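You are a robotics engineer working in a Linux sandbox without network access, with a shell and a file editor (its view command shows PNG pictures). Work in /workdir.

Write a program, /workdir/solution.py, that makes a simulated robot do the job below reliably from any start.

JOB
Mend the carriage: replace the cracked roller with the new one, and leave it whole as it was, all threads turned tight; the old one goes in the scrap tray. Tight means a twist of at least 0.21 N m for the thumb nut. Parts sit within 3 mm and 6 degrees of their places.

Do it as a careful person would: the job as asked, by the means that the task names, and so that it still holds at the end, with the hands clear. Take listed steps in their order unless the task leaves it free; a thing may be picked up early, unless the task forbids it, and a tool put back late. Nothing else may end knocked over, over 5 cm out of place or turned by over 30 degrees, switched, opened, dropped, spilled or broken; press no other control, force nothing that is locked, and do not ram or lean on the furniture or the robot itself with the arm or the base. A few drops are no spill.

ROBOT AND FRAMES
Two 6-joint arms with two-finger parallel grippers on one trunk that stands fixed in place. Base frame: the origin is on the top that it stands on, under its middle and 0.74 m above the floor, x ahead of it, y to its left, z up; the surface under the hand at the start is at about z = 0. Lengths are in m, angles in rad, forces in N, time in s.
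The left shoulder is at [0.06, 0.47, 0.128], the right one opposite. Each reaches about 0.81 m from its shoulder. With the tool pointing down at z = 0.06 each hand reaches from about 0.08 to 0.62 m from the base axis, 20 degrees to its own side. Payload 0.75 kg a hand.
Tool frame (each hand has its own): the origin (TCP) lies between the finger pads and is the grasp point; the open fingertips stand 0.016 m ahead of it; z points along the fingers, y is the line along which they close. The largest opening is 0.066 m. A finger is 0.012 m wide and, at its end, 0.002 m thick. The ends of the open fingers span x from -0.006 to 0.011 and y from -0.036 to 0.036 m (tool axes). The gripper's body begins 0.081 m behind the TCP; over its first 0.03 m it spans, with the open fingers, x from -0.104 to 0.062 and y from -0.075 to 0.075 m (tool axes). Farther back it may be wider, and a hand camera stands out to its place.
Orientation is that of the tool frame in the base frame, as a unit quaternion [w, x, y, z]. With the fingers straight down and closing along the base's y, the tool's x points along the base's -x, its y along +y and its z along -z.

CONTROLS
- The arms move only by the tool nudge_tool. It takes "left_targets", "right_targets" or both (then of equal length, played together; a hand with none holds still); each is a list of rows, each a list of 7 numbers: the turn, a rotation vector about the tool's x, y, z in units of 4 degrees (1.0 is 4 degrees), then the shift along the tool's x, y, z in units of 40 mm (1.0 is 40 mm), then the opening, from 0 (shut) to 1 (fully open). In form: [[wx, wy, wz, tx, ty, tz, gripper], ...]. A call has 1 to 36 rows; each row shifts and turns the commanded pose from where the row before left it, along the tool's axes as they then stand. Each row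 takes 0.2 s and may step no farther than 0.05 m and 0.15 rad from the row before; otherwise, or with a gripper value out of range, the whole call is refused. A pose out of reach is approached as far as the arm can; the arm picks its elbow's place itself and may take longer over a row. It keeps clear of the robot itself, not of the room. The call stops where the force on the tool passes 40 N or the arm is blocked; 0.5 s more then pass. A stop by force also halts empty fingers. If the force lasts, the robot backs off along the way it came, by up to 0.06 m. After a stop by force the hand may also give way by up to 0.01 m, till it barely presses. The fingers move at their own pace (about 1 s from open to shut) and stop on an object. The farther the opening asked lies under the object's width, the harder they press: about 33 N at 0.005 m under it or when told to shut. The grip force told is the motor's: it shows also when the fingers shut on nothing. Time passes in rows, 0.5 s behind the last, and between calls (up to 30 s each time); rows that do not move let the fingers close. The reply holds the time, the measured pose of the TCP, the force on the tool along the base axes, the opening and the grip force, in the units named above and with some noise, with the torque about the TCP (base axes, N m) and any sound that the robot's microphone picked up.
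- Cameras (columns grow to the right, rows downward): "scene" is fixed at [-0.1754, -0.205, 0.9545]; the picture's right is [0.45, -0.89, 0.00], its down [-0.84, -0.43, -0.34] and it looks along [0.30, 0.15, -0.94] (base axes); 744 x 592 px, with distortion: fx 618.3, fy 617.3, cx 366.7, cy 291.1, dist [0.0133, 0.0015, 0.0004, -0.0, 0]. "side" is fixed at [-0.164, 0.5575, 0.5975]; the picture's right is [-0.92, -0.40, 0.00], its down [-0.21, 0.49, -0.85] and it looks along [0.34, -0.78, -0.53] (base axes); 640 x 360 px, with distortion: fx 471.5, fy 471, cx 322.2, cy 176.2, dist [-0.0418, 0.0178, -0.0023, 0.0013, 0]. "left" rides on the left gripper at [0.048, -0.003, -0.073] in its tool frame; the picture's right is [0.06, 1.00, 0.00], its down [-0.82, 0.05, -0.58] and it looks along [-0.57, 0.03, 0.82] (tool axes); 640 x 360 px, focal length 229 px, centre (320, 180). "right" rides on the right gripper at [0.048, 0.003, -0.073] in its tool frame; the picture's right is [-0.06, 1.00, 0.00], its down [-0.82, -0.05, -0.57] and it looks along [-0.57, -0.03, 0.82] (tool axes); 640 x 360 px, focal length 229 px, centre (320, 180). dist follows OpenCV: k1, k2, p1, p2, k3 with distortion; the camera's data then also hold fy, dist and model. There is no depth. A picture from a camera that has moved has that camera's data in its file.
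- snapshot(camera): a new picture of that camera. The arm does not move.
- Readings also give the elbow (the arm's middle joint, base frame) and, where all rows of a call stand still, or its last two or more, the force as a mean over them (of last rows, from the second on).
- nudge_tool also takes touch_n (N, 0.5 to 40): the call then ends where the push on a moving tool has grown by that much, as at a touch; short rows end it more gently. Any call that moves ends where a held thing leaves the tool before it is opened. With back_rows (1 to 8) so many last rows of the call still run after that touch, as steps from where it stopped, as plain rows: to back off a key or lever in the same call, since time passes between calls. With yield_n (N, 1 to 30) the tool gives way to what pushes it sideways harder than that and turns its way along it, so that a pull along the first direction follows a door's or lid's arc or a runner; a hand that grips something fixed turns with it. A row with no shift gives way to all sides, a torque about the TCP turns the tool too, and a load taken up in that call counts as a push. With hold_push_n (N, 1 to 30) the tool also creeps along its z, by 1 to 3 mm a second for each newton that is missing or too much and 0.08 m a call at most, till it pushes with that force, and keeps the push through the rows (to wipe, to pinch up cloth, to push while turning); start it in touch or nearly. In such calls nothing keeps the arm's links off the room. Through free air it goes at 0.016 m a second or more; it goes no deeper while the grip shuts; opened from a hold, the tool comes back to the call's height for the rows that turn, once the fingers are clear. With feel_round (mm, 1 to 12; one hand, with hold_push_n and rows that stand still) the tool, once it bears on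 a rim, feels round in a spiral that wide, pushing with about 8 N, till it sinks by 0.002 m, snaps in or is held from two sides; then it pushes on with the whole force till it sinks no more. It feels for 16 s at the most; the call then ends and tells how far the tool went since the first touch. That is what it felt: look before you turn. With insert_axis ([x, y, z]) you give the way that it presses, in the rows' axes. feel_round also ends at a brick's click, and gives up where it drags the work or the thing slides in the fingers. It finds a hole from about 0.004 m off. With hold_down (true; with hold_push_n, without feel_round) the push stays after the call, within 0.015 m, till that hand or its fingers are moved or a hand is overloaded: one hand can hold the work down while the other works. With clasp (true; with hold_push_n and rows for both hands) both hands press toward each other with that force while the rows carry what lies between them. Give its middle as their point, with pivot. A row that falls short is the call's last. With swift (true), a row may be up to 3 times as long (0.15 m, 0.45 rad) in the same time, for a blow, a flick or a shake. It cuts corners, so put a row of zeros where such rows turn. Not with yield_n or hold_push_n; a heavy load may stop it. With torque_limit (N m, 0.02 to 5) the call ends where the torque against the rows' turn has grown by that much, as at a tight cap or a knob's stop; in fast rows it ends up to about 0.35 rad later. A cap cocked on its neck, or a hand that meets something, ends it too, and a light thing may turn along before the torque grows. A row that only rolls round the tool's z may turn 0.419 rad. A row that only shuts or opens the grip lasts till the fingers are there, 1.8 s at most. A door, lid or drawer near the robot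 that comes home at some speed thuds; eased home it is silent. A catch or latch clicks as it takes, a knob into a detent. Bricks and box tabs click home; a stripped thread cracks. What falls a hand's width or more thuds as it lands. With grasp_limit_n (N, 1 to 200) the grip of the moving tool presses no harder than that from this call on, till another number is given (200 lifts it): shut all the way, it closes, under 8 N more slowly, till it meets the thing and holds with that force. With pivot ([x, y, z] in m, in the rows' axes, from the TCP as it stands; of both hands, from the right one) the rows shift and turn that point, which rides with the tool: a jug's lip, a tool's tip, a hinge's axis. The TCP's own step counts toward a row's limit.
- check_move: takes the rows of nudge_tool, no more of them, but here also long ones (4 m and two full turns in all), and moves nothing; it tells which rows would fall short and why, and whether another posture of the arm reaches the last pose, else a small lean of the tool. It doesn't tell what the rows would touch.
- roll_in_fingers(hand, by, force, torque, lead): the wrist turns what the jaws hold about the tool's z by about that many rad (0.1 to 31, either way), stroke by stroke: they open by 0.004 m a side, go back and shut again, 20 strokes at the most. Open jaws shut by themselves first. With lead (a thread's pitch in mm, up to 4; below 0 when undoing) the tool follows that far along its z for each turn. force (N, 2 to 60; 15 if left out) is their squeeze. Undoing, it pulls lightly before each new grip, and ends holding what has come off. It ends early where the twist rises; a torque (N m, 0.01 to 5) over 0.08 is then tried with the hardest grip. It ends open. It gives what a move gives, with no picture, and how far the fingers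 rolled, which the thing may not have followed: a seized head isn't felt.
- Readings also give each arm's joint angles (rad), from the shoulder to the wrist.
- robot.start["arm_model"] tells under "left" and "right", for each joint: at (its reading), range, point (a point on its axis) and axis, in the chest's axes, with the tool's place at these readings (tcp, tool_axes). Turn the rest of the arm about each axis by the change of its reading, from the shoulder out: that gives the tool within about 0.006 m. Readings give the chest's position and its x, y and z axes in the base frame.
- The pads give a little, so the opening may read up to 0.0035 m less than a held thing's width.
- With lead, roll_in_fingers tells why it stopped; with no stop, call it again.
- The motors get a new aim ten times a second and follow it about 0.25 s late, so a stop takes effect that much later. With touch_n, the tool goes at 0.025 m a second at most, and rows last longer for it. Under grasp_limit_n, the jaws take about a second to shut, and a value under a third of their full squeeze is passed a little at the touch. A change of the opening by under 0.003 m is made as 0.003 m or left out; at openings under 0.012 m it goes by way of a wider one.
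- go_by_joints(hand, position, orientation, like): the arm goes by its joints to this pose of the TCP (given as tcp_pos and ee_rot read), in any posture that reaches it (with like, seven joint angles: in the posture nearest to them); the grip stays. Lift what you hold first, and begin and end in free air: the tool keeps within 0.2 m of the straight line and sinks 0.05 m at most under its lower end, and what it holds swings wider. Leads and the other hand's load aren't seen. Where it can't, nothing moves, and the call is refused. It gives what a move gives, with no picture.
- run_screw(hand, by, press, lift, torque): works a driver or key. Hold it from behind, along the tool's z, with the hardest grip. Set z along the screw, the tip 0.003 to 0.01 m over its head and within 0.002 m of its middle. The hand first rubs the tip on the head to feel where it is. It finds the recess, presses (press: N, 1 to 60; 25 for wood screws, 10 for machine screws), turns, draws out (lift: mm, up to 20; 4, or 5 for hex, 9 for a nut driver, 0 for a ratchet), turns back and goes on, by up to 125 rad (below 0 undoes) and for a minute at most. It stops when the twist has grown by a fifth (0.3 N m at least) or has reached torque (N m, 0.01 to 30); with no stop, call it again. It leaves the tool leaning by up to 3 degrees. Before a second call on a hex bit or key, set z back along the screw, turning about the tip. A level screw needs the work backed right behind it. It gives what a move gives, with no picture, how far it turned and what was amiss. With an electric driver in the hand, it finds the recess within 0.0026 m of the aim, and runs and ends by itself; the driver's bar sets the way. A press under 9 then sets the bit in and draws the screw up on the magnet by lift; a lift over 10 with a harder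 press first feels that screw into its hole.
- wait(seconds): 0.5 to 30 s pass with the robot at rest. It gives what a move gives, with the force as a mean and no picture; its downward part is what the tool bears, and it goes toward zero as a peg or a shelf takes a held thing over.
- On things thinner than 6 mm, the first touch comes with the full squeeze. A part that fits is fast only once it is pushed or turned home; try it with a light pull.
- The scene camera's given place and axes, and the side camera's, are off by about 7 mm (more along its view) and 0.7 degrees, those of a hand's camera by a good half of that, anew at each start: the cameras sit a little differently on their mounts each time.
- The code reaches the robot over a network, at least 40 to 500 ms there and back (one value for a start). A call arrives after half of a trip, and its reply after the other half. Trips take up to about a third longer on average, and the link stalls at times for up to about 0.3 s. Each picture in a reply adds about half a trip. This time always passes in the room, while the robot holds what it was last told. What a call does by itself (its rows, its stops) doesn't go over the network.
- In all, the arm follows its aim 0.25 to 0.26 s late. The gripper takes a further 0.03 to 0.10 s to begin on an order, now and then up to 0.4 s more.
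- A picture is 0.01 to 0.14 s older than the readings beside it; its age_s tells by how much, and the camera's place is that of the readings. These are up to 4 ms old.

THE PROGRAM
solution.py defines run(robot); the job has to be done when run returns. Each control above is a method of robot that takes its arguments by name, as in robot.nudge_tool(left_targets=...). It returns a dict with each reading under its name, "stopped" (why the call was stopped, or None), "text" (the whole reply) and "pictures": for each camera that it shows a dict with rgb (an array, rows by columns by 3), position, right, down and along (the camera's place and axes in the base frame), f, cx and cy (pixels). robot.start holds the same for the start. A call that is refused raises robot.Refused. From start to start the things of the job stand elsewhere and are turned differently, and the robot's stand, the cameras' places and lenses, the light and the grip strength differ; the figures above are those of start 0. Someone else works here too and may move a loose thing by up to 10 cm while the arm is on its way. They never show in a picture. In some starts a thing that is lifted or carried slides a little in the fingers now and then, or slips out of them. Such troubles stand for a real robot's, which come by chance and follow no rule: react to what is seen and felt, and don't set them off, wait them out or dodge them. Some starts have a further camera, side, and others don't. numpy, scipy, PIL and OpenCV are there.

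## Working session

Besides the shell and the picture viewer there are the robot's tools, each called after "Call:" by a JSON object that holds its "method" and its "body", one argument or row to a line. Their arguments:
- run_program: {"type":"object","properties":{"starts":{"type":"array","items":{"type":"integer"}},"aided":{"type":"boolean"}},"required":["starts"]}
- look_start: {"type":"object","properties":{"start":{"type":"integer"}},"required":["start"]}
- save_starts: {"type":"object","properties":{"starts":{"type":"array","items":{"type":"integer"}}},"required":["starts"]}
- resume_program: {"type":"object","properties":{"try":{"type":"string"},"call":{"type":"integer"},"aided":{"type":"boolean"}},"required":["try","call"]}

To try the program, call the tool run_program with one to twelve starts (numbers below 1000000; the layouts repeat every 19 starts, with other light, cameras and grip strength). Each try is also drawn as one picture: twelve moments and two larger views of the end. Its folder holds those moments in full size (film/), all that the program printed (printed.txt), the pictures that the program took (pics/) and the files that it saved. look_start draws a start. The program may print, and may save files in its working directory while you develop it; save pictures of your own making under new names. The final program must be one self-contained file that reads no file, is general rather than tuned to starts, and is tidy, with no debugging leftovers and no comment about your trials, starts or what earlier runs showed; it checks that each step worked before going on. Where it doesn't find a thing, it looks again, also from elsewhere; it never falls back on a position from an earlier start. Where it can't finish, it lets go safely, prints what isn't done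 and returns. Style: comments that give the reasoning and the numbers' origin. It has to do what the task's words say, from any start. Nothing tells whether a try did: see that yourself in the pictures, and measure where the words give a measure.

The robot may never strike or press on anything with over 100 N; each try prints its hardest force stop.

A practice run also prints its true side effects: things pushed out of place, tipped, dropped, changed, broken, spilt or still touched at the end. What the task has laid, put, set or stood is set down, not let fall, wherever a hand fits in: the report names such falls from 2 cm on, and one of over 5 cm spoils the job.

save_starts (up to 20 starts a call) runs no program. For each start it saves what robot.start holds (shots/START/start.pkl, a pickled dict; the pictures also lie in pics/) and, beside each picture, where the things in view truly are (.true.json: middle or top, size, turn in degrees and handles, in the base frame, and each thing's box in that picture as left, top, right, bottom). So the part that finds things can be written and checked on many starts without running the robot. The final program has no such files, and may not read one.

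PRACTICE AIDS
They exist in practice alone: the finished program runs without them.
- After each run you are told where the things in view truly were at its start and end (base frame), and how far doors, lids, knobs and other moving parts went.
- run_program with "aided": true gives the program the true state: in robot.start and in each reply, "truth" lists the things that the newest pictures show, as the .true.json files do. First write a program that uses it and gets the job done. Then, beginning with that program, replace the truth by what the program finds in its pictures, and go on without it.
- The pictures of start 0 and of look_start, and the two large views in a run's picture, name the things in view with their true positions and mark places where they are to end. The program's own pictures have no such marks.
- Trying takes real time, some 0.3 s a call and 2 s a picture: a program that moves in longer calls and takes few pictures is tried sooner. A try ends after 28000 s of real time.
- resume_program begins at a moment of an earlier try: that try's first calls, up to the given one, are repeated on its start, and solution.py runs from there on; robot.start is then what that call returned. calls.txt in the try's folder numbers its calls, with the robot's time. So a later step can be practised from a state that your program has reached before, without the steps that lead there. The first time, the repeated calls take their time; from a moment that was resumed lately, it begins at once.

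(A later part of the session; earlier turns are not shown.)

View /tmp/m279.png

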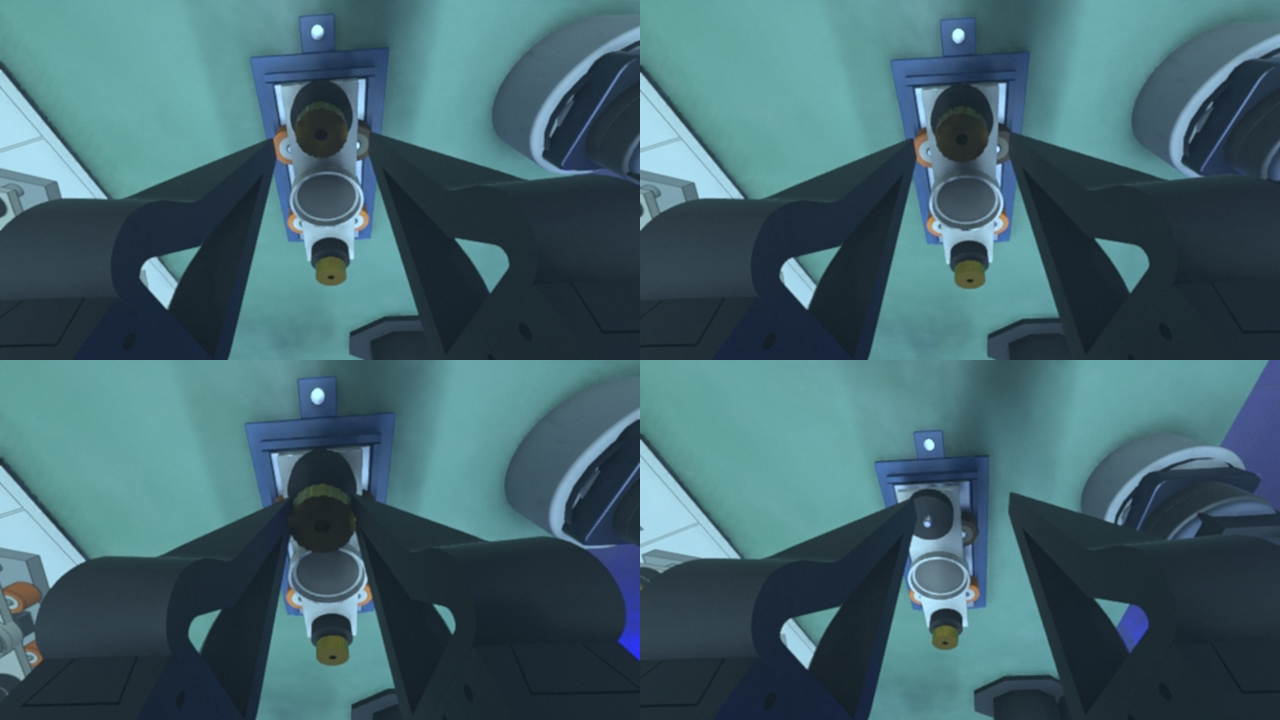

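```bash
cd /workdir; sed -n 1,500p solution.py
```

```text
"""Mends the carriage: changes its cracked roller and puts it together again.

The thumb nuts, the buffers and the deck come off and are parked on the top. The cracked roller
goes into the scrap tray and the new one onto its pin. Then deck, buffers and nuts go back, and
the nuts are turned tight.

The arms' readings are off by millimetres and degrees, far more than a stud forgives. So all work
is done in the frame of the jig that holds the carriage: each picture of a hand camera is fitted
to the jig's edges, which gives the hand's true pose, and to the edges of the part in question.
"""

import cv2
import numpy as np
from scipy.linalg import block_diag
from scipy.ndimage import gaussian_filter1d, uniform_filter1d
from scipy.spatial.transform import Rotation

MM = 0.001
DEG = np.pi / 180


# ---------------------------------------------------------------- rigid poses (4 x 4 matrices)

def pose(rotation=np.eye(3), position=(0, 0, 0)):
    matrix = np.eye(4)
    matrix[:3, :3] = rotation
    matrix[:3, 3] = position
    return matrix


def inverse(matrix):
    return pose(matrix[:3, :3].T, -matrix[:3, :3].T @ matrix[:3, 3])


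def apply(matrix, points):
    return np.asarray(points) @ matrix[:3, :3].T + matrix[:3, 3]


def twist(vector):
    """The pose for a rotation vector followed by a shift."""
    return pose(Rotation.from_rotvec(vector[:3]).as_matrix(), vector[3:6])


def untwist(matrix):
    return np.r_[Rotation.from_matrix(matrix[:3, :3]).as_rotvec(), matrix[:3, 3]]


def upright(x=0.0, y=0.0, z=0.0, yaw=0.0):
    return twist([0, 0, yaw, x, y, z])


def raised(matrix, height):
    return upright(z=height) @ matrix


def backed(tool, distance):
    return tool @ upright(z=-distance)


def pointing_down(x, y, z, yaw):
    """A tool pose with the fingers straight down; at yaw 0 they close along y."""
    return upright(x, y, z, yaw) @ np.diag([-1.0, 1, -1, 1])


def yaw_of(matrix):
    """The turn about the vertical, of an upright part or of a tool that points down."""
    return np.arctan2(-matrix[0, 1], matrix[1, 1])


def tilt_of(matrix):
    """The angle of a part's axis from straight up."""
    return np.arccos(np.clip(matrix[2, 2], -1, 1))


def lean_of(tool):
    """A tool's turn from straight down about the line along which its fingers close."""
    return np.arctan2(tool[2, 0], -tool[2, 2])


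def wrapped(angle, period=2 * np.pi):
    return (angle + period / 2) % period - period / 2


def nearest_rotation(matrix):
    left, _, right = np.linalg.svd(matrix)
    return left @ right


def derivative(function, at, step=1e-5):
    value = function(at)
    return np.column_stack([(function(at + step * unit) - value) / step for unit in np.eye(len(at))])


def grid(*axes):
    return np.stack(np.meshgrid(*axes, indexing="ij"), -1).reshape(-1, len(axes))


# ---------------------------------------------------------------- pictures

class Picture:
    """One picture, with its colours taken relative to the green top.

    Logarithms of colour ratios don't change with shade, and subtracting the top's own ratios
    removes the camera's colour cast. `red` is log(R/G), `blue` is log(B/G), `light` is log(G).
    """

    def __init__(self, data):
        self.rgb = np.asarray(data["rgb"], np.float32)
        self.focal = np.array([data["f"], data.get("fy", data["f"])])
        self.centre = np.array([data["cx"], data["cy"]]) - 0.5
        self.distortion = data.get("dist")
        axes = np.column_stack([data["right"], data["down"], data["along"]])
        self.given_pose = pose(nearest_rotation(axes), data["position"])

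        self.logs = logs = np.log(cv2.GaussianBlur(self.rgb, (0, 0), 0.8) + 5)
        red, blue, light = logs[..., 0] - logs[..., 1], logs[..., 2] - logs[..., 1], logs[..., 1]
        greenish = (red < -0.05) & (red + blue < -0.15) & (light > np.percentile(light, 90) - 0.9)
        if not greenish.any():
            greenish = light > 0
        self.red, self.blue, self.light = (c - np.median(c[greenish]) for c in (red, blue, light))
        self.hidden = np.zeros_like(self.light)  # where the fingers are in the way
        self.camera = None                       # the camera's true pose in the jig's frame
        self._maps = {}

    def shows(self, stuff):
        """A map from 0 to 1 of how much each pixel looks like that stuff."""
        if stuff not in self._maps:
            self._maps[stuff] = COLOURS[stuff](self).astype(np.float32)
        return self._maps[stuff]

    def side(self, stuff):
        """A map that is high on that stuff and low on what a part may lie on."""
        ground = self.shows("top") + self.shows("jig") + self.shows("tray")
        return (1.6 * self.shows(stuff) - 0.9 * ground) * (1 - self.hidden)

    def pixels(self, points):
        """Where points, given in the camera's frame, show."""
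        xy = points[..., :2] / np.maximum(points[..., 2:], 1e-3)
        if self.distortion is not None:
            k1, k2, p1, p2, k3 = self.distortion
            x, y = xy[..., :1], xy[..., 1:]
            r2 = np.minimum(x * x + y * y, 1.0)
            xy = xy * (1 + r2 * (k1 + r2 * (k2 + r2 * k3))) + np.concatenate(
                [2 * p1 * x * y + p2 * (r2 + 2 * x * x), 2 * p2 * x * y + p1 * (r2 + 2 * y * y)], -1)
        return xy * self.focal + self.centre

    def covers(self, pixels, margin=4):
        size = np.array(self.rgb.shape[1::-1])
        return ((pixels > margin) & (pixels < size - 1 - margin)).all(-1)


def ramp(values, low, high):
    return np.clip((values - low) / (high - low), 0, 1)


def with_glare(picture, shown):
    """Brass that mirrors the lamp burns out to white; that counts within 20 pixels of what keeps its colour."""
    burnt = ramp(picture.light - np.percentile(picture.light, 99.9), -0.08, -0.04)
    near = cv2.dilate(cv2.erode(shown, np.ones((3, 3))), np.ones((43, 43)))
    return np.maximum(shown, burnt * near)


# Measured (red, blue) relative to the top: jig (0.12, 0.31), brass (0.43, -0.6), roller
# (0.67, -0.3), cracked roller (0.37, 0.0), bare metal and paper (0.23, 0.11), rubber and the
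# fingers (0.2, 0.2) at a third of the top's brightness, tray (0.9, 0.15). Glare draws each of
# them toward the paper's, so brass and orange are told apart by their direction from there.
# In deep shade the top turns bluish, up to (0.07, 0.28); "green" takes that in, too.
COLOURS = {
    "top": lambda p: np.exp(-(p.red ** 2 + p.blue ** 2) / (2 * 0.09 ** 2)),
    "green": lambda p: ramp(p.red, 0.16, 0.08),
    "jig": lambda p: ramp(p.blue, 0.12, 0.24) * ramp(p.blue - p.red, 0.02, 0.12),
    "brass": lambda p: with_glare(p, ramp(-p.blue, 0.0, 0.15) * ramp(p.red, 0.05, 0.15)
                                  * ramp(p.blue + 1.7 * p.red, 0.5, 0.4)),
    "orange": lambda p: (ramp(p.red, 0.38, 0.5) * ramp(p.blue + 0.2 * p.red, 0.14, 0.06)
                         * ramp(p.blue + 2 * p.red, 0.57, 0.7)),
    "brown": lambda p: ramp(p.red, 0.24, 0.32) * ramp(p.red, 0.55, 0.45) * ramp(abs(p.blue), 0.2, 0.12),
    "tray": lambda p: ramp(p.red, 0.45, 0.6) * ramp(p.blue, -0.05, 0.05),
    "pale": lambda p: (np.exp(-((p.red - 0.23) ** 2 + (p.blue - 0.12) ** 2) / (2 * 0.1 ** 2))
                       * ramp(p.light, -0.9, -0.5)),
    "dark": lambda p: ramp(p.light, -0.45, -0.8) * (1 - p.shows("top")) * (1 - p.shows("jig")) * (1 - p.shows("tray")),
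}


def sample(image, pixels):
    if not pixels.size:
        return np.zeros(pixels.shape[:-1] + image.shape[2:], np.float32)
    flat = pixels.astype(np.float32).reshape(len(pixels), -1, 2)
    values = cv2.remap(image, flat[..., 0], flat[..., 1], cv2.INTER_LINEAR,
                       borderMode=cv2.BORDER_REPLICATE)
    return values.reshape(pixels.shape[:-1] + image.shape[2:])


def find_edges(picture, pixels, normals, reach, side=None):
    """Looks along each normal for an edge; returns its offset in pixels and whether there is one.

    `side` is a map that is +1 behind the edge and -1 before it. It picks the edge, though only
    within 3 pixels, as strong colours bleed; the steepest change next to that gives its place.
    """
    steps = np.arange(-reach - 4, reach + 4.01, 0.5)
    probes = pixels[:, None] + normals[:, None] * steps[:, None]
    slope = np.linalg.norm(gaussian_filter1d(sample(picture.rgb, probes), 1.6, axis=1, order=1), axis=2)
    weight = (abs(steps) <= reach) * 1.0
    if side is not None:
        smooth = uniform_filter1d(sample(side, probes), 5, axis=1)
        drop = np.pad(smooth[:, :-10] - smooth[:, 10:], ((0, 0), (5, 5))) * weight
        away = steps - steps[drop.argmax(1)][:, None]
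        weight = np.maximum(1 - (away / 3.6) ** 2, 0) * (drop.max(1) > 0.7)[:, None]
    peaks = (slope >= np.roll(slope, 1, 1)) & (slope >= np.roll(slope, -1, 1)) & (slope > 1.2)
    strength = (slope * weight * peaks)[:, 1:-1]
    best = strength.argmax(1) + 1
    before, peak, after = (slope[np.arange(len(best)), best + k] for k in (-1, 0, 1))
    offset = steps[best] + 0.25 * (before - after) / np.minimum(before - 2 * peak + after, -1e-6)
    return offset, strength.max(1) > 0


# ---------------------------------------------------------------- shapes and their edges
# An edge is an array of rows (x, y, z, dx, dy, dz): points with the direction in which the edge
# runs there, anticlockwise round its shape as the camera sees it.

def segment(start, end, count, span=(0.05, 0.95)):
    start, end = np.asarray(start, float), np.asarray(end, float)
    direction = (end - start) / (np.linalg.norm(end - start) + 1e-12)
    return np.c_[start + (end - start) * np.linspace(*span, count)[:, None], np.tile(direction, (count, 1))]


def circle(radius, z, count=48):
    turn = np.arange(count) * 2 * np.pi / count
    cos, sin = np.cos(turn), np.sin(turn)
    return np.c_[radius * cos, radius * sin, np.full(count, z), -sin, cos, 0 * turn]


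def prism_outline(corners, foot, top, eye, spacing=4 * MM):
    """The outline of a low prism: the foot of the sides that face the eye, the top of the rest."""
    sides = []
    for start, end in zip(np.asarray(corners, float), np.roll(corners, -1, axis=0)):
        run = end - start
        z = foot if (eye[:2] - start) @ (run[1], -run[0]) > 0 else top
        sides.append(segment((*start, z), (*end, z), int(np.linalg.norm(run) / spacing) + 2))
    return np.vstack(sides)


def rectangle(half_x, half_y):
    return [(-half_x, -half_y), (half_x, -half_y), (half_x, half_y), (-half_x, half_y)]


def moved(matrix, edge):
    return np.c_[apply(matrix, edge[:, :3]), edge[:, 3:] @ matrix[:3, :3].T]


class Solid:
    """A cylinder (size = radius) or a box (size = two half widths) on its frame's z axis."""

    def __init__(self, size, foot, top):
        self.size, self.foot, self.top = size, foot, top

    def beside(self, points):
        """How far points lie outside its footprint; below zero within."""
        if np.isscalar(self.size):
            return np.hypot(points[..., 0], points[..., 1]) - self.size
        past = abs(points[..., :2]) - self.size
        return np.linalg.norm(np.maximum(past, 0), axis=-1) + np.minimum(past.max(-1), 0)

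    def rim(self, z):
        if np.isscalar(self.size):
            return circle(self.size, z, 16)[:, :3]
        corners = np.c_[rectangle(*self.size), np.full(4, z)]
        return np.vstack([corners, prism_outline(corners[:, :2], z, z, np.zeros(3), 15 * MM)[:, :3]])

    def outline(self, eye):
        """A cylinder's outline, and the near arc of the face that shows."""
        rims = circle(self.size, self.foot), circle(self.size, self.top)
        facing = (rims[0][:, :2] @ eye[:2] / self.size - self.size) / np.linalg.norm(eye)
        shown = eye[2] < self.foot, eye[2] > self.top
        outline = [rim[(facing > 0) != face] for rim, face in zip(rims, shown)]
        count = int((self.top - self.foot) * facing.max() / (2.5 * MM))
        outline += [segment(rims[0][k, :3], rims[1][k, :3], count, (0.2, 0.8))
                    for k in np.flatnonzero((facing > 0) != np.roll(facing > 0, 1))]
        outline = np.vstack(outline)
        outward, to_eye = outline[:, :3] - (0, 0, (self.foot + self.top) / 2), eye - outline[:, :3]
        outline[:, 3:] *= np.sign((np.cross(outward, outline[:, 3:]) * to_eye).sum(1))[:, None]
        return outline, np.vstack([rim[(facing > 0.15) & face] for rim, face in zip(rims, shown)])

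    def hides(self, points, eye, margin):
        ray = eye - points
        ray = np.where(abs(ray) < 1e-9, 1e-9, ray)
        ends = [np.array([self.foot - points[:, 2], self.top - points[:, 2]]) / ray[:, 2]]
        if np.isscalar(self.size):
            a, b = (ray[:, :2] ** 2).sum(1), (points[:, :2] * ray[:, :2]).sum(1)
            c = (points[:, :2] ** 2).sum(1) - (self.size + margin) ** 2
            root = np.sqrt(np.maximum(b * b - a * c, 0))
            ends.append(np.array([-b - root, -b + root]) / a)
        else:
            for axis, half in enumerate(np.add(self.size, margin)):
                ends.append(np.array([-half - points[:, axis], half - points[:, axis]]) / ray[:, axis])
        ends = np.sort(ends, axis=1)
        return np.maximum(ends[:, 0].max(0), 0.005) < np.minimum(ends[:, 1].min(0), 1)


class Shape:
    """Solids of one colour, with the frame in the middle of their foot.

    Seen from above, the colour fills at least `share` of a band as wide as `band` inside the
    outline. `round` says that a turn about its z axis makes no difference, and `squash` is the
    share of its width that it loses between the fingers.
    """

    squash = 0.0

    def __init__(self, solids, colour=None, share=0.6, band=0.0):
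        self.solids, self.colour, self.share, self.band = solids, colour, share, band
        self.round = all(np.isscalar(solid.size) for solid in solids)
        self.height = max(solid.top for solid in solids)
        self.extent = max(np.linalg.norm(solid.size) for solid in solids)
        self.middle = np.array([0, 0, self.height / 2])
        self.corners = np.vstack([solid.rim(z) for solid in solids for z in (solid.foot, solid.top)])
        self.footprint = np.vstack([solid.rim(0) for solid in solids])

    def beside(self, points):
        return np.min([solid.beside(points) for solid in self.solids], axis=0)

    def bands(self, points):
        """Which points lie just within its outline, and which just around it.

        Seen aslant, a thing reaches past its outline by up to half its height.
        """
        outside = self.beside(points)
        past = outside - self.height / 2
        return (outside < 0) & (outside > -self.band), (past > 2 * MM) & (past < 8 * MM)

    def clearance(self, points):
        z = points[..., 2]
        return np.min([np.maximum(solid.beside(points), np.maximum(z - solid.top, solid.foot - z))
                       for solid in self.solids], axis=0)

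    def hides(self, points, eye, margin):
        return np.any([solid.hides(points, eye, margin) for solid in self.solids], axis=0)

    def lowest(self, place):
        return apply(place, self.corners)[:, 2].min()

    def upside_down(self, place):
        """Turned over so that its main body stays where it is."""
        return place @ twist([np.pi, 0, 0, 0, 0, self.solids[0].foot + self.solids[0].top])

    def either_way(self, place):
        return [place] + [self.upside_down(place)] * bool(self.boss)


class Ring(Shape):
    """A roller, buffer or nut.

    Its side shows between the heights `rims`. `circles` are the radii of further sharp edges on
    its upper and its lower face. Only the nut has a `boss`, on which it stands, and so a right way up.
    """

    def __init__(self, radius, height, rims, circles, colour, band, boss=None, chamfered=False):
        super().__init__([Solid(radius, rims[0] if boss else 0, height)] + [Solid(boss, 0, rims[0])] * bool(boss),
                         colour, band=band)
        self.radius, self.side, self.circles = radius, Solid(radius, *rims), circles
        self.boss, self.chamfered = self.solids[1] if boss else None, chamfered

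    def edges(self, eye):
        """Its outline against what lies behind it, and the edges within that."""
        outline, near_arc = self.side.outline(eye)
        inner = [near_arc[:0 if self.chamfered else None]]
        if abs(eye[2] - self.middle[2]) > 0.3 * np.linalg.norm(eye):
            z, radii = (self.height, self.circles[0]) if eye[2] > 0 else (0, self.circles[-1])
            inner += [circle(radius, z, 28 if self.boss else 18) for radius in radii]
        if self.boss:
            # Brass on brass hardly shows, so the boss counts only where it stands out beside the head.
            boss = self.boss.outline(eye)[0]
            outline = np.vstack([outline[~self.boss.hides(2 * outline[:, :3] - eye, eye, 0)],
                                 boss[~self.side.hides(2 * boss[:, :3] - eye, eye, 0)]])
        return outline, np.vstack(inner)

    def attitudes(self):
        """Rotations that point its axis every way, about 18 degrees apart (a spiral on the sphere)."""
        index = np.arange(120 if self.boss else 64)
        return Rotation.from_euler("ZY", np.c_[index * 2.4, np.arccos(1 - index / 60)]).as_matrix()


class Deck(Shape):
    """The plate with the cup in its middle and a hole for each stud."""

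    radius, plate, half, boss = 29 * MM, 7.25 * MM, (23.9 * MM, 86.9 * MM), None

    def __init__(self):
        super().__init__([Solid(self.half, 0, self.plate), Solid(self.radius, 0, 16 * MM)], "pale", band=15 * MM)

    def edges(self, eye):
        """The far sides, the holes and the cup's floor.

        A near side mirrors its surroundings, so that either of its two edges may be the one that shows.
        """
        outline = prism_outline(rectangle(*self.half), 0, self.plate, eye)
        outline = outline[outline[:, 2] > 0]
        holes = [moved(upright(y=y), circle(3.9 * MM, self.plate, 16)) for y in (-STUD_Y, STUD_Y)]
        return (outline[~self.solids[1].hides(outline[:, :3], eye, 2 * MM)],
                np.vstack([circle(23.9 * MM, 10.9 * MM), *holes]))

    def attitudes(self):
        """Every turn, and as far aslant as it can lean on the carriage."""
        return Rotation.from_euler("ZXY", grid(np.arange(-90, 90, 6), np.arange(-24, 25, 12), [-20, 0, 20]),
                                   degrees=True).as_matrix()


class Tray(Shape):
    floor, wall = 4 * MM, 2 * MM

    def __init__(self):
        super().__init__([Solid((50 * MM, 65 * MM), 0, 26 * MM)], "tray", 0.8, 20 * MM)

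    def clearance(self, points):
        """It is hollow, but for points down on the top."""
        outside = self.beside(points)
        off_wall = np.where(points[..., 2] > MM, abs(outside + self.wall) - self.wall, outside)
        return np.maximum(off_wall, points[..., 2] - self.height)


class Leaflet(Shape):
    """The leaflet stands like a tent. Its frame lies in the middle of its front foot."""

    half_width, ridge_x, ridge_z = 0.21, 0.097, 0.265

    def __init__(self):
        super().__init__([Solid((MM, self.half_width), 0, 0)], "pale", 0.7, 20 * MM)

    def beside(self, points):
        """Seen from the front it covers all that lies behind it, too."""
        return Solid((1, self.half_width), 0, 0).beside(points[..., :2] - (1, 0))

    def bands(self, points):
        return [band & (points[..., 0] < self.band) for band in super().bands(points)]

    def outside(self, points, margin=0.0):
        """How far points lie outside its two faces, its ridge and its two ends."""
        x, y, z = np.moveaxis(points - (self.ridge_x, 0, self.ridge_z), -1, 0)
        slope, end = np.arctan2(self.ridge_z, self.ridge_x), self.half_width + margin
        x, up = x * np.sin(slope), z * np.cos(slope)
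        return np.stack([up - x, up + x, z, y - end, -y - end], -1)

    def clearance(self, points):
        return self.outside(points).max(-1)

    def hides(self, points, eye, margin):
        """Whether the line of sight enters all five bounds before it leaves one."""
        near, far = self.outside(points, margin), self.outside(eye, margin)
        cut = near / (near - far + 1e-12)
        return np.where(near > 0, np.where(far > 0, 1, cut), 0).max(1) < np.where(far > 0, cut, 1).min(1)


# Sizes and places in the jig's frame (origin on the top under the carriage's middle, y along
# the carriage), measured by fitting these very edges to many close pictures at once.
NUT = Ring(13.8 * MM, 16 * MM, (4.8 * MM, 15.9 * MM), [[3.3 * MM], [4.1 * MM]], "brass", 10 * MM, boss=8 * MM)
BUFFER = Ring(18.9 * MM, 14 * MM, (0, 14 * MM), [[]], "dark", 14 * MM)  # its hole is black on black
BUFFER.squash = 0.035
ROLLER, OLD_ROLLER = (
    Ring(15 * MM, 16 * MM, (0.3 * MM, 15.2 * MM), [[4.3 * MM, 9.7 * MM]], colour, 5 * MM, chamfered=True)
    for colour in ("orange", "brown"))
DECK, TRAY, LEAFLET = Deck(), Tray(), Leaflet()
CUP_FLOOR = Ring(23.9 * MM, 0, (0, 0), [[]], "dark", 0)
MAST = Shape([Solid(47 * MM, 0, 45 * MM), Solid(36 * MM, 0, 85 * MM), Solid(18 * MM, 0, 1.0)], "dark")
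ARM_FOOT = Shape([Solid(112 * MM, 0, 15 * MM), Solid(60 * MM, 0, 150 * MM)], "dark")
JIG_HALF, JIG_TOP, TAB_HALF, TAB_END = (50.2 * MM, 100.2 * MM), 5.5 * MM, 12.2 * MM, 122.2 * MM
JIG = Shape([Solid(JIG_HALF, 0, JIG_TOP), Solid((TAB_HALF, TAB_END), 0, JIG_TOP)], "jig", band=12 * MM)
CHASSIS_HALF, CHASSIS_BEVEL = (32.4 * MM, 82.7 * MM), 17.2 * MM
POCKET = Solid((40 * MM, 90 * MM), 7 * MM, 16 * MM)
STUD_Y, STUD_TOP, PIN_TOP = 70 * MM, 64 * MM, 35 * MM
PINS = [(x * MM, y * MM) for x in (-24, 24) for y in (-40, 40)]
ROLLER_SEAT, DECK_SEAT, BUFFER_SEAT, NUT_SEAT = 18 * MM, 36 * MM, 43 * MM, 57 * MM
CHASSIS = Shape([Solid(POCKET.size, 0, ROLLER_SEAT)])
AIRSPACE = Shape([Solid(POCKET.size, 0, STUD_TOP)])  # a hand on its way keeps out of this
STUD = Shape([Solid(3 * MM, 0, STUD_TOP), Solid(7 * MM, 0, DECK_SEAT)])
PIN = Shape([Solid(4 * MM, 0, PIN_TOP)])


def jig_outline(eye):
    (x, y), t, end = JIG_HALF, TAB_HALF, TAB_END
    half = [(x, -y), (x, y), (t, y), (t, end), (-t, end), (-t, y)]
    outline = prism_outline(half + [(-a, -b) for a, b in half], 0, JIG_TOP, eye)
    outline[(abs(outline[:, 1]) > y + 1e-4) & (outline[:, 2] > 0), 2] = 3.6 * MM  # the tabs are thinner
    return outline[~POCKET.hides(outline[:, :3], eye, 0)]


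# Corners of one finger in the tool's frame, with y counted from its pad: its shoulder, the two
# corners of its tip, its heel, and the rim of its window. Measured like the parts.
FINGER = {name: np.array(corner) * MM for name, corner in {
    "shoulder": (16.46, 21.12, -27.65), "tip": (7.95, 0.58, 16.53), "far tip": (-2.02, 0.18, 15.49),
    "heel": (-25.1, 6.59, -47.93), "w1": (6.74, 6.1, -32.02), "w2": (9.13, 7.03, -43.62),
    "w3": (23.04, 7.99, -58.29), "w4": (23.14, 7.66, -56.43), "w5": (13.96, 8.04, -56.37)}.items()}
FINGER_EDGES = [("shoulder", "tip", 24, (0.04, 0.96)), ("tip", "far tip", 6, (0.15, 0.85)),
                ("far tip", "heel", 24, (0.04, 0.96)), ("w1", "w2", 8, (0.15, 0.85)),
                ("w2", "w3", 8, (0.1, 0.6)), ("w4", "w5", 8, (0.35, 0.85))]
TIP_AHEAD, WIDE_OPEN = 16 * MM, 66 * MM


def hand_points(opening):
    """Points of the fingers, their carriers, the gripper's body and the wrist; the mast fits between none."""
    finger = np.vstack([segment(FINGER[a], FINGER[b], 5, (0, 1))[:, :3]
                        for a, b in (("tip", "shoulder"), ("far tip", "heel"))]
```

```bash
cd /workdir; sed -n 500,1010p solution.py
```

```text
                        for a, b in (("tip", "shoulder"), ("far tip", "heel"))]
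                       + [np.array([(20, 42, -30), (-20, 42, -30)]) * MM]) + (0, opening / 2, 0)
    body = [Solid((83 * MM - inset, 75 * MM - inset), 0, 0).rim(-81 * MM) - (21 * MM, 0, 0) for inset in (0, 28 * MM)]
    wrist = [circle(45 * MM, z, 12)[:, :3] for z in (-0.14, -0.2)]
    return np.vstack([finger, finger * (1, -1, 1), *body, *wrist])


def finger_edges(opening):
    one = np.vstack([segment(FINGER[a], FINGER[b], count, span) for a, b, count, span in FINGER_EDGES])
    one[:, 1] += opening / 2
    return np.vstack([one, one * (1, -1, 1, -1, 1, -1)])


def finger_shadow(picture, tool_to_camera, opening):
    """The part of a hand camera's picture that the fingers may cover."""
    corners = np.array([FINGER["heel"], FINGER["far tip"], FINGER["tip"], FINGER["tip"] + (0, 2 * MM, 0),
                        FINGER["shoulder"], (0.018, 0.08, -0.027), (-0.03, 0.08, -0.06), (-0.03, 0.006, -0.06)])
    mask = np.zeros(picture.rgb.shape[:2], np.uint8)
    for sign in (1, -1):
        points = (corners + (0, opening / 2, 0)) * (1, sign, 1)
        cv2.fillPoly(mask, [np.round(picture.pixels(apply(tool_to_camera, points))).astype(np.int32)], 1)
    return cv2.dilate(mask, np.ones((7, 7), np.uint8)).astype(np.float32)


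# ---------------------------------------------------------------- fitting edges to a picture

def project_edge(picture, to_camera, edge):
    """The pixels of an edge's points, and the normals there that point out of the shape."""
    pixels = picture.pixels(apply(to_camera, edge[:, :3]))
    along = picture.pixels(apply(to_camera, edge[:, :3] + 1e-4 * edge[:, 3:])) - pixels
    along /= np.linalg.norm(along, axis=-1, keepdims=True) + 1e-12
    return pixels, np.c_[-along[:, 1], along[:, 0]]


class Fit:
    """Finds the unknowns `state` that lay a model's edges on those of a picture.

    frames(state) gives the poses of the model's bodies in the camera's frame; edges(state, reach)
    gives the edges in view as (body's index, edge, side map or None). `spread` is the covariance
    of the unknowns beforehand. Edges are sought within ever smaller reaches, and those that lie
    far off count little, so a partly hidden or shiny outline does no harm. `count` is how many
    points end up on an edge of the picture, and `share` is their share of those in view.
    """

    EDGE_NOISE = 0.7  # pixels; the scatter is 0.25, but neighbouring points err alike

    def __init__(self, picture, frames, edges, spread, reaches, start=None):
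        prior = np.linalg.inv(spread)
        self.state = np.zeros(len(spread)) if start is None else np.array(start, float)
        self.spread = spread
        for reach in reaches:
            self.count, self.share = 0, 0.0
            matches, expected, poses = [np.zeros((0, 8))], 0, frames(self.state)
            for body, edge, side in edges(self.state, reach):
                pixels, normals = project_edge(picture, poses[body], edge)
                shown = picture.covers(pixels)
                if shown.any():
                    edge, pixels, normals = edge[shown], pixels[shown], normals[shown]
                    offset, found = find_edges(picture, pixels, normals, reach, side)
                    matches.append(np.c_[np.full(len(edge), body), edge[:, :3],
                                         pixels + normals * offset[:, None], normals][found])
                    expected += len(edge)
            bodies, points, seen, normals = np.split(np.vstack(matches), [1, 4, 6], axis=1)
            if len(points) < 6:
                continue

            def misfit(state):
                own = np.array(frames(state))[bodies[:, 0].astype(int)]
                local = np.einsum("nij,nj->ni", own[:, :3, :3], points) + own[:, :3, 3]
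                return ((picture.pixels(local) - seen) * normals).sum(1)

            slope = derivative(misfit, self.state)
            for scale in np.geomspace(reach / 2, reach / 5, 5):
                error = misfit(self.state)
                weighted = slope.T / (1 + (error / scale) ** 2) / self.EDGE_NOISE ** 2
                self.spread = np.linalg.inv(weighted @ slope + prior)
                self.state = self.state - self.spread @ (weighted @ error + prior @ self.state)
            self.count = (abs(misfit(self.state)) < 0.8).sum()
            self.share = self.count / expected


def best_start(picture, to_camera, edge, side, candidates, width):
    """Of many states, the one whose edge has most of `side` within and least of it without."""
    pixels, normals = project_edge(picture, to_camera(candidates[len(candidates) // 2]), edge)
    pixels = np.array([picture.pixels(apply(to_camera(state), edge[:, :3])) for state in candidates])
    drop = sample(side, pixels - width * normals) - sample(side, pixels + width * normals)
    return candidates[(drop * picture.covers(pixels)).sum(1).argmax()]


# ---------------------------------------------------------------- finding things from afar

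class Plan:
    """A picture redrawn as seen from straight above: a square of a level plane round `centre`."""

    def __init__(self, picture, centre, half, z, cell=2 * MM):
        steps = np.arange(-half, half + cell / 2, cell)
        self.picture, self.cell = picture, cell
        self.points = grid(centre[0] + steps, centre[1] + steps, [z]).reshape(len(steps), -1, 3)
        local = apply(inverse(picture.camera), self.points)
        self.pixels = picture.pixels(local)
        # Far off the axis the distortion's formula folds back into the picture.
        ahead = np.linalg.norm(local[..., :2], axis=-1) < 1.7 * local[..., 2]
        self.seen = ahead & picture.covers(self.pixels) & (sample(picture.hidden, self.pixels) < 0.1)

    def leave_out(self, shape, place, margin):
        """Counts as unseen what lies behind that shape."""
        points, eye = (apply(inverse(place), at) for at in (self.points.reshape(-1, 3), self.picture.camera[:3, 3]))
        self.seen &= ~shape.hides(points, eye, margin).reshape(self.seen.shape)

    def shows(self, stuff):
        return sample(self.picture.shows(stuff), self.pixels) * self.seen

    def mean(self, values, mask):
        """The mean under a mask round each cell; it fades where over 40 % of the mask is unseen."""
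        kernel = (mask / mask.sum()).astype(np.float32)
        total, seen = (cv2.filter2D(image.astype(np.float32), -1, kernel, borderType=cv2.BORDER_CONSTANT)
                       for image in (values, self.seen))
        return total / np.maximum(seen, 0.6)

    def find(self, shape, allowed=True, yaws=None, on_top=True):
        """The best place for a shape, with a score from 0 to 1: its colour within, the top around."""
        colour, top = self.shows(shape.colour), self.shows("top")
        count = int((shape.extent + 25 * MM) / self.cell)
        steps = np.arange(-count, count + 1) * self.cell
        offsets = grid(steps, steps, [0]).reshape(len(steps), -1, 3)
        if yaws is None:
            yaws = [0] if shape.round else np.arange(-90, 90, 4) * DEG
        best, place = 0.0, None
        for yaw in yaws:
            within, around = shape.bands(apply(upright(yaw=-yaw), offsets))
            contrast = self.mean(colour, within) - self.mean(colour, around)
            setting = self.mean(top, around) if on_top else 0.7 + 0.3 * self.mean(top, around)
            score = np.maximum(contrast, 0) * setting * (1 - self.mean(top, within)) * allowed
            if score.max() > best:
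                best, place = score.max(), upright(*self.points.reshape(-1, 3)[score.argmax(), :2], 0, yaw)
        return place, best / shape.share


# ---------------------------------------------------------------- one arm

JOINTS = [0, 1, 3, 4, 5, 6]  # the third of the seven readings is no joint on this arm
WAIST, SHOULDER, ELBOW, FOREARM, WRIST, ROLL = range(6)
# A joint rests until its command is this far from it (rad; measured by reversing small steps).
FRICTION = np.array([4.5, 11, 7.5, 2.5, 3, 4.5]) * 1e-3
# What the joint offsets don't explain of the true pose: 0.15 degrees and 0.5 mm, as measured.
LOCAL_SPREAD = np.diag(np.r_[[0.15 * DEG] * 3, [0.5 * MM] * 3] ** 2)


class Trouble(Exception):
    """A step that could not be done."""


class Mishap(Trouble):
    """A part got away or a move was stopped; the step can be begun anew."""


class Arm:
    """Moves one hand to true poses in the jig's frame.

    The readings are off by up to 6 degrees, mostly through a fixed offset in each joint. The
    state holds these six offsets, the jig's place in the base frame (x, y, z, yaw) and a small
    local remainder (six numbers). Every picture of the jig improves it, as in a Kalman filter.
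    """

    def __init__(self, robot, side):
        self.robot, self.side, self.sign = robot, side, 1 if side == "left" else -1
        model, chest = robot.start["arm_model"][side], np.array(robot.start["chest position"])
        self.model_angles = np.array(model["at"])[JOINTS]
        self.limits = np.array(model["range"])[JOINTS]
        self.points = np.array(model["point"])[JOINTS] + chest
        self.axes = np.array(model["axis"])[JOINTS]
        self.axes /= np.linalg.norm(self.axes, axis=1, keepdims=True)
        self.model_tool = pose(nearest_rotation(np.transpose(model["tool_axes"])), model["tcp"] + chest)
        self.state = np.zeros(16)
        self.spread = np.diag(np.r_[np.array([2, 0.6, 1, 3, 3, 2]) * DEG, 18 * MM, 18 * MM, 3 * MM, 1.5 * DEG,
                                    np.zeros(6)] ** 2)
        self.spread[10:, 10:] = LOCAL_SPREAD
        self.grip, self.load = WIDE_OPEN, None
        self.failures = []  # true poses to which it did not get, or that were of no use
        self.angles = self.model_angles
        self.take_reply(robot.start, lost_aim=True)
        # The camera's place in the tool's frame, as stated and as it truly is.
        self.stated_mount = inverse(self.forward(self.angles)) @ Picture(robot.start["pictures"][side]).given_pose
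        self.mount = self.stated_mount

    # ---- kinematics

    def links(self, angles):
        """How the base and each of the six links have moved from the model's posture."""
        turns = Rotation.from_rotvec(self.axes * (angles - self.model_angles)[:, None]).as_matrix()
        links = [np.eye(4)]
        for turn, point in zip(turns, self.points):
            links.append(links[-1] @ pose(turn, point - turn @ point))
        return np.array(links)

    def forward(self, angles):
        return self.links(angles)[-1] @ self.model_tool

    def backward(self, target, angles):
        """Newton's method for the joint angles near those given; None where the pose is out of reach."""
        for _ in range(20):
            links = self.links(angles)
            tool = links[-1] @ self.model_tool
            error = untwist(pose(target[:3, :3] @ tool[:3, :3].T, (target - tool)[:3, 3]))
            if abs(error).max() < 1e-6:
                return angles
            axes, points = (np.einsum("nij,nj->ni", links[:-1, :3, :3], at) for at in (self.axes, self.points))
            slope = np.c_[axes, np.cross(axes, tool[:3, 3] - points - links[:-1, :3, 3])].T
            step = np.linalg.lstsq(slope, error, rcond=1e-3)[0]
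            angles = angles + step * min(1, 0.5 / abs(step).max())
        return None

    def true_pose(self, angles, state=None):
        state = self.state if state is None else state
        return inverse(upright(*state[6:10])) @ self.forward(angles + state[:6]) @ twist(state[10:])

    def true_backward(self, target, angles):
        offsets = self.state[:6]
        angles = self.backward(upright(*self.state[6:10]) @ target @ inverse(twist(self.state[10:])), angles + offsets)
        return None if angles is None else angles - offsets

    def is_sound(self, angles, margin):
        """Whether a posture keeps off the joints' ends, a straight elbow or wrist, and the mast.

        A `margin` of 1 leaves room for corrections. The forearm meets the mast when its middle
        line comes within 37 mm of the base frame's z axis.
        """
        if angles is None:
            return False
        links, spare = self.links(angles), margin * np.array([0.2, 0.1, 0.3, 1.8, 0.1, 0.2])
        forearm = np.linspace(*(apply(links[joint], self.points[joint]) for joint in (ELBOW, WRIST)), 12)
        return ((angles > self.limits[:, 0] + spare).all() and (angles < self.limits[:, 1] - spare).all()
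                and angles[WRIST] > 0.25 + 0.2 * margin and np.hypot(*forearm.T[:2]).min() > (45 + 20 * margin) * MM)

    def angles_for(self, target, margin=1.0):
        """Joint angles with the elbow up that give a true pose, or None."""
        toward = apply(upright(*self.state[6:10]), target[:3, 3]) - self.points[WAIST]
        if np.hypot(*toward[:2]) > 0.7:
            return None
        waist = -self.sign * np.arctan2(toward[1], toward[0])
        roll = wrapped(waist + self.sign * (yaw_of(target) + self.state[9]))
        angles = self.true_backward(target, np.array([waist, 0.2, 1.6, 0, 1.35, roll]))
        return angles if self.is_sound(angles, margin) else None

    @property
    def tool(self):
        return self.true_pose(self.angles)

    @property
    def camera(self):
        return self.tool @ self.mount

    # ---- readings

    def take_reading(self, read_pose, guess):
        before = self.angles
        angles = self.backward(read_pose, guess)
        self.angles = guess if angles is None else angles
        # The local remainder belongs to one posture and fades as the joints turn.
        keep = np.exp(-np.linalg.norm(self.angles - before) / 0.4)
        self.state[10:] *= keep
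        self.spread[10:] *= keep
        self.spread[:, 10:] *= keep
        self.spread[10:, 10:] += (1 - keep ** 2) * LOCAL_SPREAD
        return self.angles - before

    def take_reply(self, reply, lost_aim=False):
        """lost_aim: the call was stopped, and the command is now about here."""
        w, x, y, z = reply[self.side + "_ee_rot"]
        read_pose = pose(Rotation.from_quat([x, y, z, w]).as_matrix(), reply[self.side + "_tcp_pos"])
        change = self.take_reading(read_pose, np.array(reply[self.side + "_joint angles"])[JOINTS])
        self.opening = reply[self.side + "_opening"]
        self.force, self.torque = np.array(reply[self.side + "_contact_force"]), np.array(reply[self.side + "_torque"])
        if lost_aim:
            self.aim, self.slack = self.angles.copy(), np.zeros(6)
        return change

    def feel_load(self):
        """The opening reads up to 3.5 mm under a held part's width; less, and the part is gone."""
        if self.load and self.opening < 2 * self.load.shape.radius - 6 * MM:
            part = self.release()
            part.lost = True
            raise Mishap(f"the {part.name} slipped out of the fingers")

    def release(self):
        part, self.load = self.load, None
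        part.pose, part.holder = part.where(), None
        return part

    def snapshot(self):
        picture = Picture(self.robot.snapshot(camera=self.side)["pictures"][self.side])
        change = self.take_reading(picture.given_pose @ inverse(self.stated_mount), self.angles)
        self.slack = np.clip(self.slack - change, -FRICTION, FRICTION)
        picture.hidden = finger_shadow(picture, inverse(self.mount), self.opening)
        return picture

    def calibrate_mount(self, picture):
        """Finds where the camera truly sits from the outline of the open fingers."""
        def to_camera(state):
            return inverse(self.stated_mount @ twist(state))

        # The fingers are the darkest third of the picture's lower half.
        side = 2 * ramp(picture.light - np.percentile(picture.light[200:], 30), 0.55, 0.2) - 1
        edge = finger_edges(WIDE_OPEN)
        shifts = grid([0], [0], [0], *[np.linspace(-12, 12, 17)] * 2, np.linspace(-24, 24, 17))
        start = best_start(picture, to_camera, edge, side, shifts * MM, 4)
        spread = np.diag(np.r_[[0.2 * DEG] * 3, 4 * MM, 4 * MM, 8 * MM] ** 2)
        fit = Fit(picture, lambda state: [to_camera(state)], lambda *_: [(0, edge, side)], spread, (12, 6, 3, 2), start)
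        if fit.share > 0.45:
            self.mount = inverse(to_camera(fit.state))
            picture.hidden = finger_shadow(picture, inverse(self.mount), self.opening)
        return fit.share > 0.45

    # ---- moves

    def play(self, path, relax=False, **options):
        """Sends the joints along a path of angles, each with the lead that its friction needs.

        A joint that keeps its lead creeps on by up to 4 mm when shaken; `relax` takes the leads off.
        """
        rows, aim, slack, angles = [], self.aim, self.slack, self.angles
        for goal in path:
            turning = abs(goal - angles) > 1e-3
            lead = np.where(turning, np.sign(goal - angles) * FRICTION, 0 if relax else slack)
            new_aim = aim + np.where(turning, goal - angles, 0) + lead - slack
            step = untwist(inverse(self.forward(aim)) @ self.forward(new_aim))
            rows.append([*step[:3] / (4 * DEG), *step[3:] / 0.04, self.grip / WIDE_OPEN])
            aim, slack, angles = new_aim, lead, np.where(turning, goal, angles)
        reply = self.robot.nudge_tool(**{self.side + "_targets": np.array(rows).tolist()}, **options)
        stopped = reply["stopped"] or next((key for key in reply if "out of reach" in key), None)
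        change = self.take_reply(reply, lost_aim=bool(stopped))
        if not stopped:
            left_over = np.clip(self.slack + (aim - self.aim) - change, -FRICTION, FRICTION)
            self.slack = np.where((abs(change) > 3e-3) & (change * slack > 0), slack, left_over)
            self.aim = aim
        self.feel_load()
        if stopped:
            self.fail(f"the {self.side} arm was stopped: {stopped}", path[-1])

    def fail(self, reason, angles):
        self.failures.append(self.true_pose(angles))
        raise Mishap(reason)

    def turning(self, start, goal, step):
        """Postures from start to goal, without the start, in even steps that each fit into a row."""
        change = untwist(inverse(self.forward(start)) @ self.forward(goal))
        turn, shift = np.linalg.norm(change.reshape(2, 3), axis=1)
        if shift < 1.1 * step and turn < 0.105 and abs(goal - start).max() < 0.25:
            return [goal]
        middle = (start + goal) / 2
        return self.turning(start, middle, step) + self.turning(middle, goal, step)

    def line(self, start, angles, target, step):
        """Poses along a straight line, at most `step` and 0.1 rad apart, without the start."""
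        yaws = [yaw_of(tool) for tool in (start, target)]
        leans = [untwist(inverse(pointing_down(0, 0, 0, yaw)) @ tool)[:3] for yaw, tool in zip(yaws, (start, target))]
        turn, goal = wrapped(yaws[1] - yaws[0]), self.angles_for(target, 0.2)
        if goal is not None:  # the last joint decides which way round, which may be the long way
            by_joints = self.sign * ((goal - angles)[ROLL] - (goal - angles)[WAIST])
            turn = by_joints + wrapped(turn - by_joints)
        shift, lean = target[:3, 3] - start[:3, 3], leans[1] - leans[0]
        count = int(max(np.linalg.norm(shift) / step, (abs(turn) + np.linalg.norm(lean)) / 0.1)) + 1
        return [pointing_down(*start[:3, 3] + shift * share, yaws[0] + turn * share)
                @ twist(np.r_[leans[0] + lean * share, 0, 0, 0]) for share in np.arange(1, count + 1) / count]

    def path_through(self, targets, step):
        """Postures from the present one along straight lines through true poses.

        Where the arm cannot follow a line, its joints turn evenly to where it can again.
        """
        path, here = [self.angles], self.tool
        for target in targets:
            for tool in self.line(here, path[-1], target, step):
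                angles = self.true_backward(tool, path[-1])
                if not self.is_sound(angles, 0.2):
                    angles = self.angles_for(tool, 0.2)
                if angles is not None:
                    path += self.turning(path[-1], angles, step)
            here = target
        if angles is None:
            raise Mishap(f"the {self.side} arm cannot reach {np.round(here[:3, 3], 3)}")
        return path

    def move(self, *targets, step=25 * MM, **options):
        """Straight lines through true poses; `step` is the length of a row (0.2 s)."""
        path = self.path_through(targets, step)
        # Short last rows let the joints creep up to the goal and not swing past it.
        path = path[1:-1] + [path[-2] + (path[-1] - path[-2]) * share for share in (0.6, 0.9, 1)]
        for first in range(0, len(path), 36):
            self.play(path[first:first + 36], **options)

    def roll(self, turn, rate=0.4, **options):
        """Turns the last joint alone; above zero is anticlockwise as seen from above."""
        count = int(abs(turn) / rate) + 1
        rows = [[0, 0, -turn / count / (4 * DEG), 0, 0, 0, self.grip / WIDE_OPEN]] * count
        reply = self.robot.nudge_tool(**{self.side + "_targets": rows}, **options)
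        self.aim[ROLL] += self.sign * turn
        self.slack[ROLL] += self.sign * turn
        change = self.take_reply(reply, lost_aim=bool(reply["stopped"]))
        if not reply["stopped"]:
            self.slack = np.clip(self.slack - change, -FRICTION, FRICTION)
        return reply

    def settle(self, target, point=(0, 0, 0), within=1.0 * MM, height_within=1.2 * MM, yaw_within=2 * DEG):
        """Brings a point that rides with the tool to where the target pose has it.

        The big joints stick and then jump by a millimetre or two, so the last bit is done with
        the wrist's joints, which have a short lever, and the shoulder, which mostly lifts.
        """
        def error(angles):
            tool = self.true_pose(angles)
            turn = untwist(pose(target[:3, :3] @ tool[:3, :3].T))[:3]
            return np.r_[turn, apply(target, point) - apply(tool, point)]

        for patience in np.linspace(1, 1.7, 8):
            off = error(self.angles) / patience
            level, high, turned = np.hypot(*off[3:5]), abs(off[5]) > height_within, abs(off[2]) > yaw_within
            off *= patience
            if level > 3 * MM or np.hypot(*off[:2]) > 1.2 * DEG:
                joints, wanted = list(range(6)), list(range(6))
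            elif level > within or high or turned:
                joints = [FOREARM, WRIST] + [SHOULDER] * int(high) + [ROLL] * int(turned)
                wanted = [3, 4] + [5] * int(high) + [2] * int(turned)
            else:
                return True
            goal = self.angles.copy()
            goal[joints] -= np.linalg.solve(derivative(error, goal)[np.ix_(wanted, joints)], off[wanted])
            if not self.is_sound(goal, 0.1):
                break
            if np.linalg.norm(self.force) > 20:  # friction alone reads up to 15 N
                self.fail(f"the {self.side} hand bears on something", goal)
            self.play((self.turning(self.angles, goal, 9 * MM) + [goal])[:36])
        return False

        self.grip = opening
        self.play([self.angles] * 2, relax=True)


# ---------------------------------------------------------------- the things on the bench

# How far a part may be from a guess, as three turns and three shifts: lying flat on the top,
# or flat on something else, on its stud or pin, between the fingers (tool axes), and fallen anyhow.
LYING = [0.5 * DEG, 0.5 * DEG, 4 * DEG, 5 * MM, 5 * MM, 1 * MM]
LEVEL = [1 * DEG, 1 * DEG, 4 * DEG, 5 * MM, 5 * MM, 8 * MM]
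ON_POST = [1 * DEG, 1 * DEG, 0.5 * DEG, 0.7 * MM, 0.7 * MM, 4 * MM]
HELD = [1 * DEG, 3 * DEG, 3 * DEG, 3 * MM, 0.5 * MM, 3 * MM]
FALLEN = [10 * DEG, 10 * DEG, 10 * DEG, 5 * MM, 5 * MM, 8 * MM]


class Thing:
    """`pose` is in the jig's frame, or in the tool's while `holder` has it; None till it is found.

    A part of the carriage also has a `seat` there, and the height `post` of its stud or pin.
    `lost` says that the thing is no longer where its pose has it. `hand_yaw` is the yaw of the
    hand that last set it down.
    """

    def __init__(self, name, shape, pose=None, seat=None, post=None):
        self.name, self.shape, self.seat, self.post = name, shape, seat, post
        self.pose, self.holder, self.seated = seat if pose is None else pose, None, seat is not None
        self.lost, self.hand_yaw = self.pose is None, None

    def where(self):
        return self.holder.tool @ self.pose if self.holder else self.pose

    def middle(self):
        return apply(self.where(), self.shape.middle)

    def on_post(self, height):
        return upright(*self.seat[:2, 3], height)


class Bench:
    """Keeps track of the things and measures them, and the hands, in the pictures."""

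    def __init__(self, robot):
        self.robot = robot
        sides = {1: "left", -1: "right"}
        self.nuts = {s: Thing(f"{side} thumb nut", NUT, None, upright(0, s * STUD_Y, NUT_SEAT), STUD_TOP)
                     for s, side in sides.items()}
        self.buffers = {s: Thing(f"{side} buffer", BUFFER, None, upright(0, s * STUD_Y, BUFFER_SEAT), STUD_TOP)
                        for s, side in sides.items()}
        self.deck = Thing("deck", DECK, None, upright(0, 0, DECK_SEAT), STUD_TOP)
        self.new_roller = Thing("new roller", ROLLER)
        self.rollers = [Thing("roller", ROLLER, None, upright(x, y, ROLLER_SEAT), PIN_TOP) for x, y in PINS]
        self.rollers.append(self.new_roller)
        self.tray, self.leaflet, self.mast = Thing("scrap tray", TRAY), Thing("leaflet", LEAFLET), Thing("mast", MAST)
        self.jig, self.chassis = Thing("jig", JIG, upright()), Thing("chassis", CHASSIS, upright())
        self.feet = {s: Thing("arm's foot", ARM_FOOT) for s in sides}
        self.parts = [*self.nuts.values(), *self.buffers.values(), self.deck, *self.rollers]
        self.fixed = [self.jig, self.chassis, self.leaflet, self.mast, *self.feet.values(),
                      *(Thing("stud", STUD, upright(0, s * STUD_Y)) for s in sides),
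                      *(Thing("pin", PIN, upright(x, y)) for x, y in PINS)]

    def standing(self, but=()):
        return [thing for thing in self.parts + self.fixed + [self.tray]
                if not thing.lost and not thing.holder and thing not in but]

    def tall(self):
        return [thing for thing in (self.leaflet, self.mast) if not thing.lost]

    def room(self, places, points, things):
        """For each place (a pose in the jig's frame), the least distance of its points from those things.

        The leaflet and the mast are known only from afar, so the last centimetre to them counts little.
        """
        places = np.asarray(places)
        points = points @ places[:, :3, :3].transpose(0, 2, 1) + places[:, None, :3, 3]
        least = np.ones(len(places))
        for thing in things:
```

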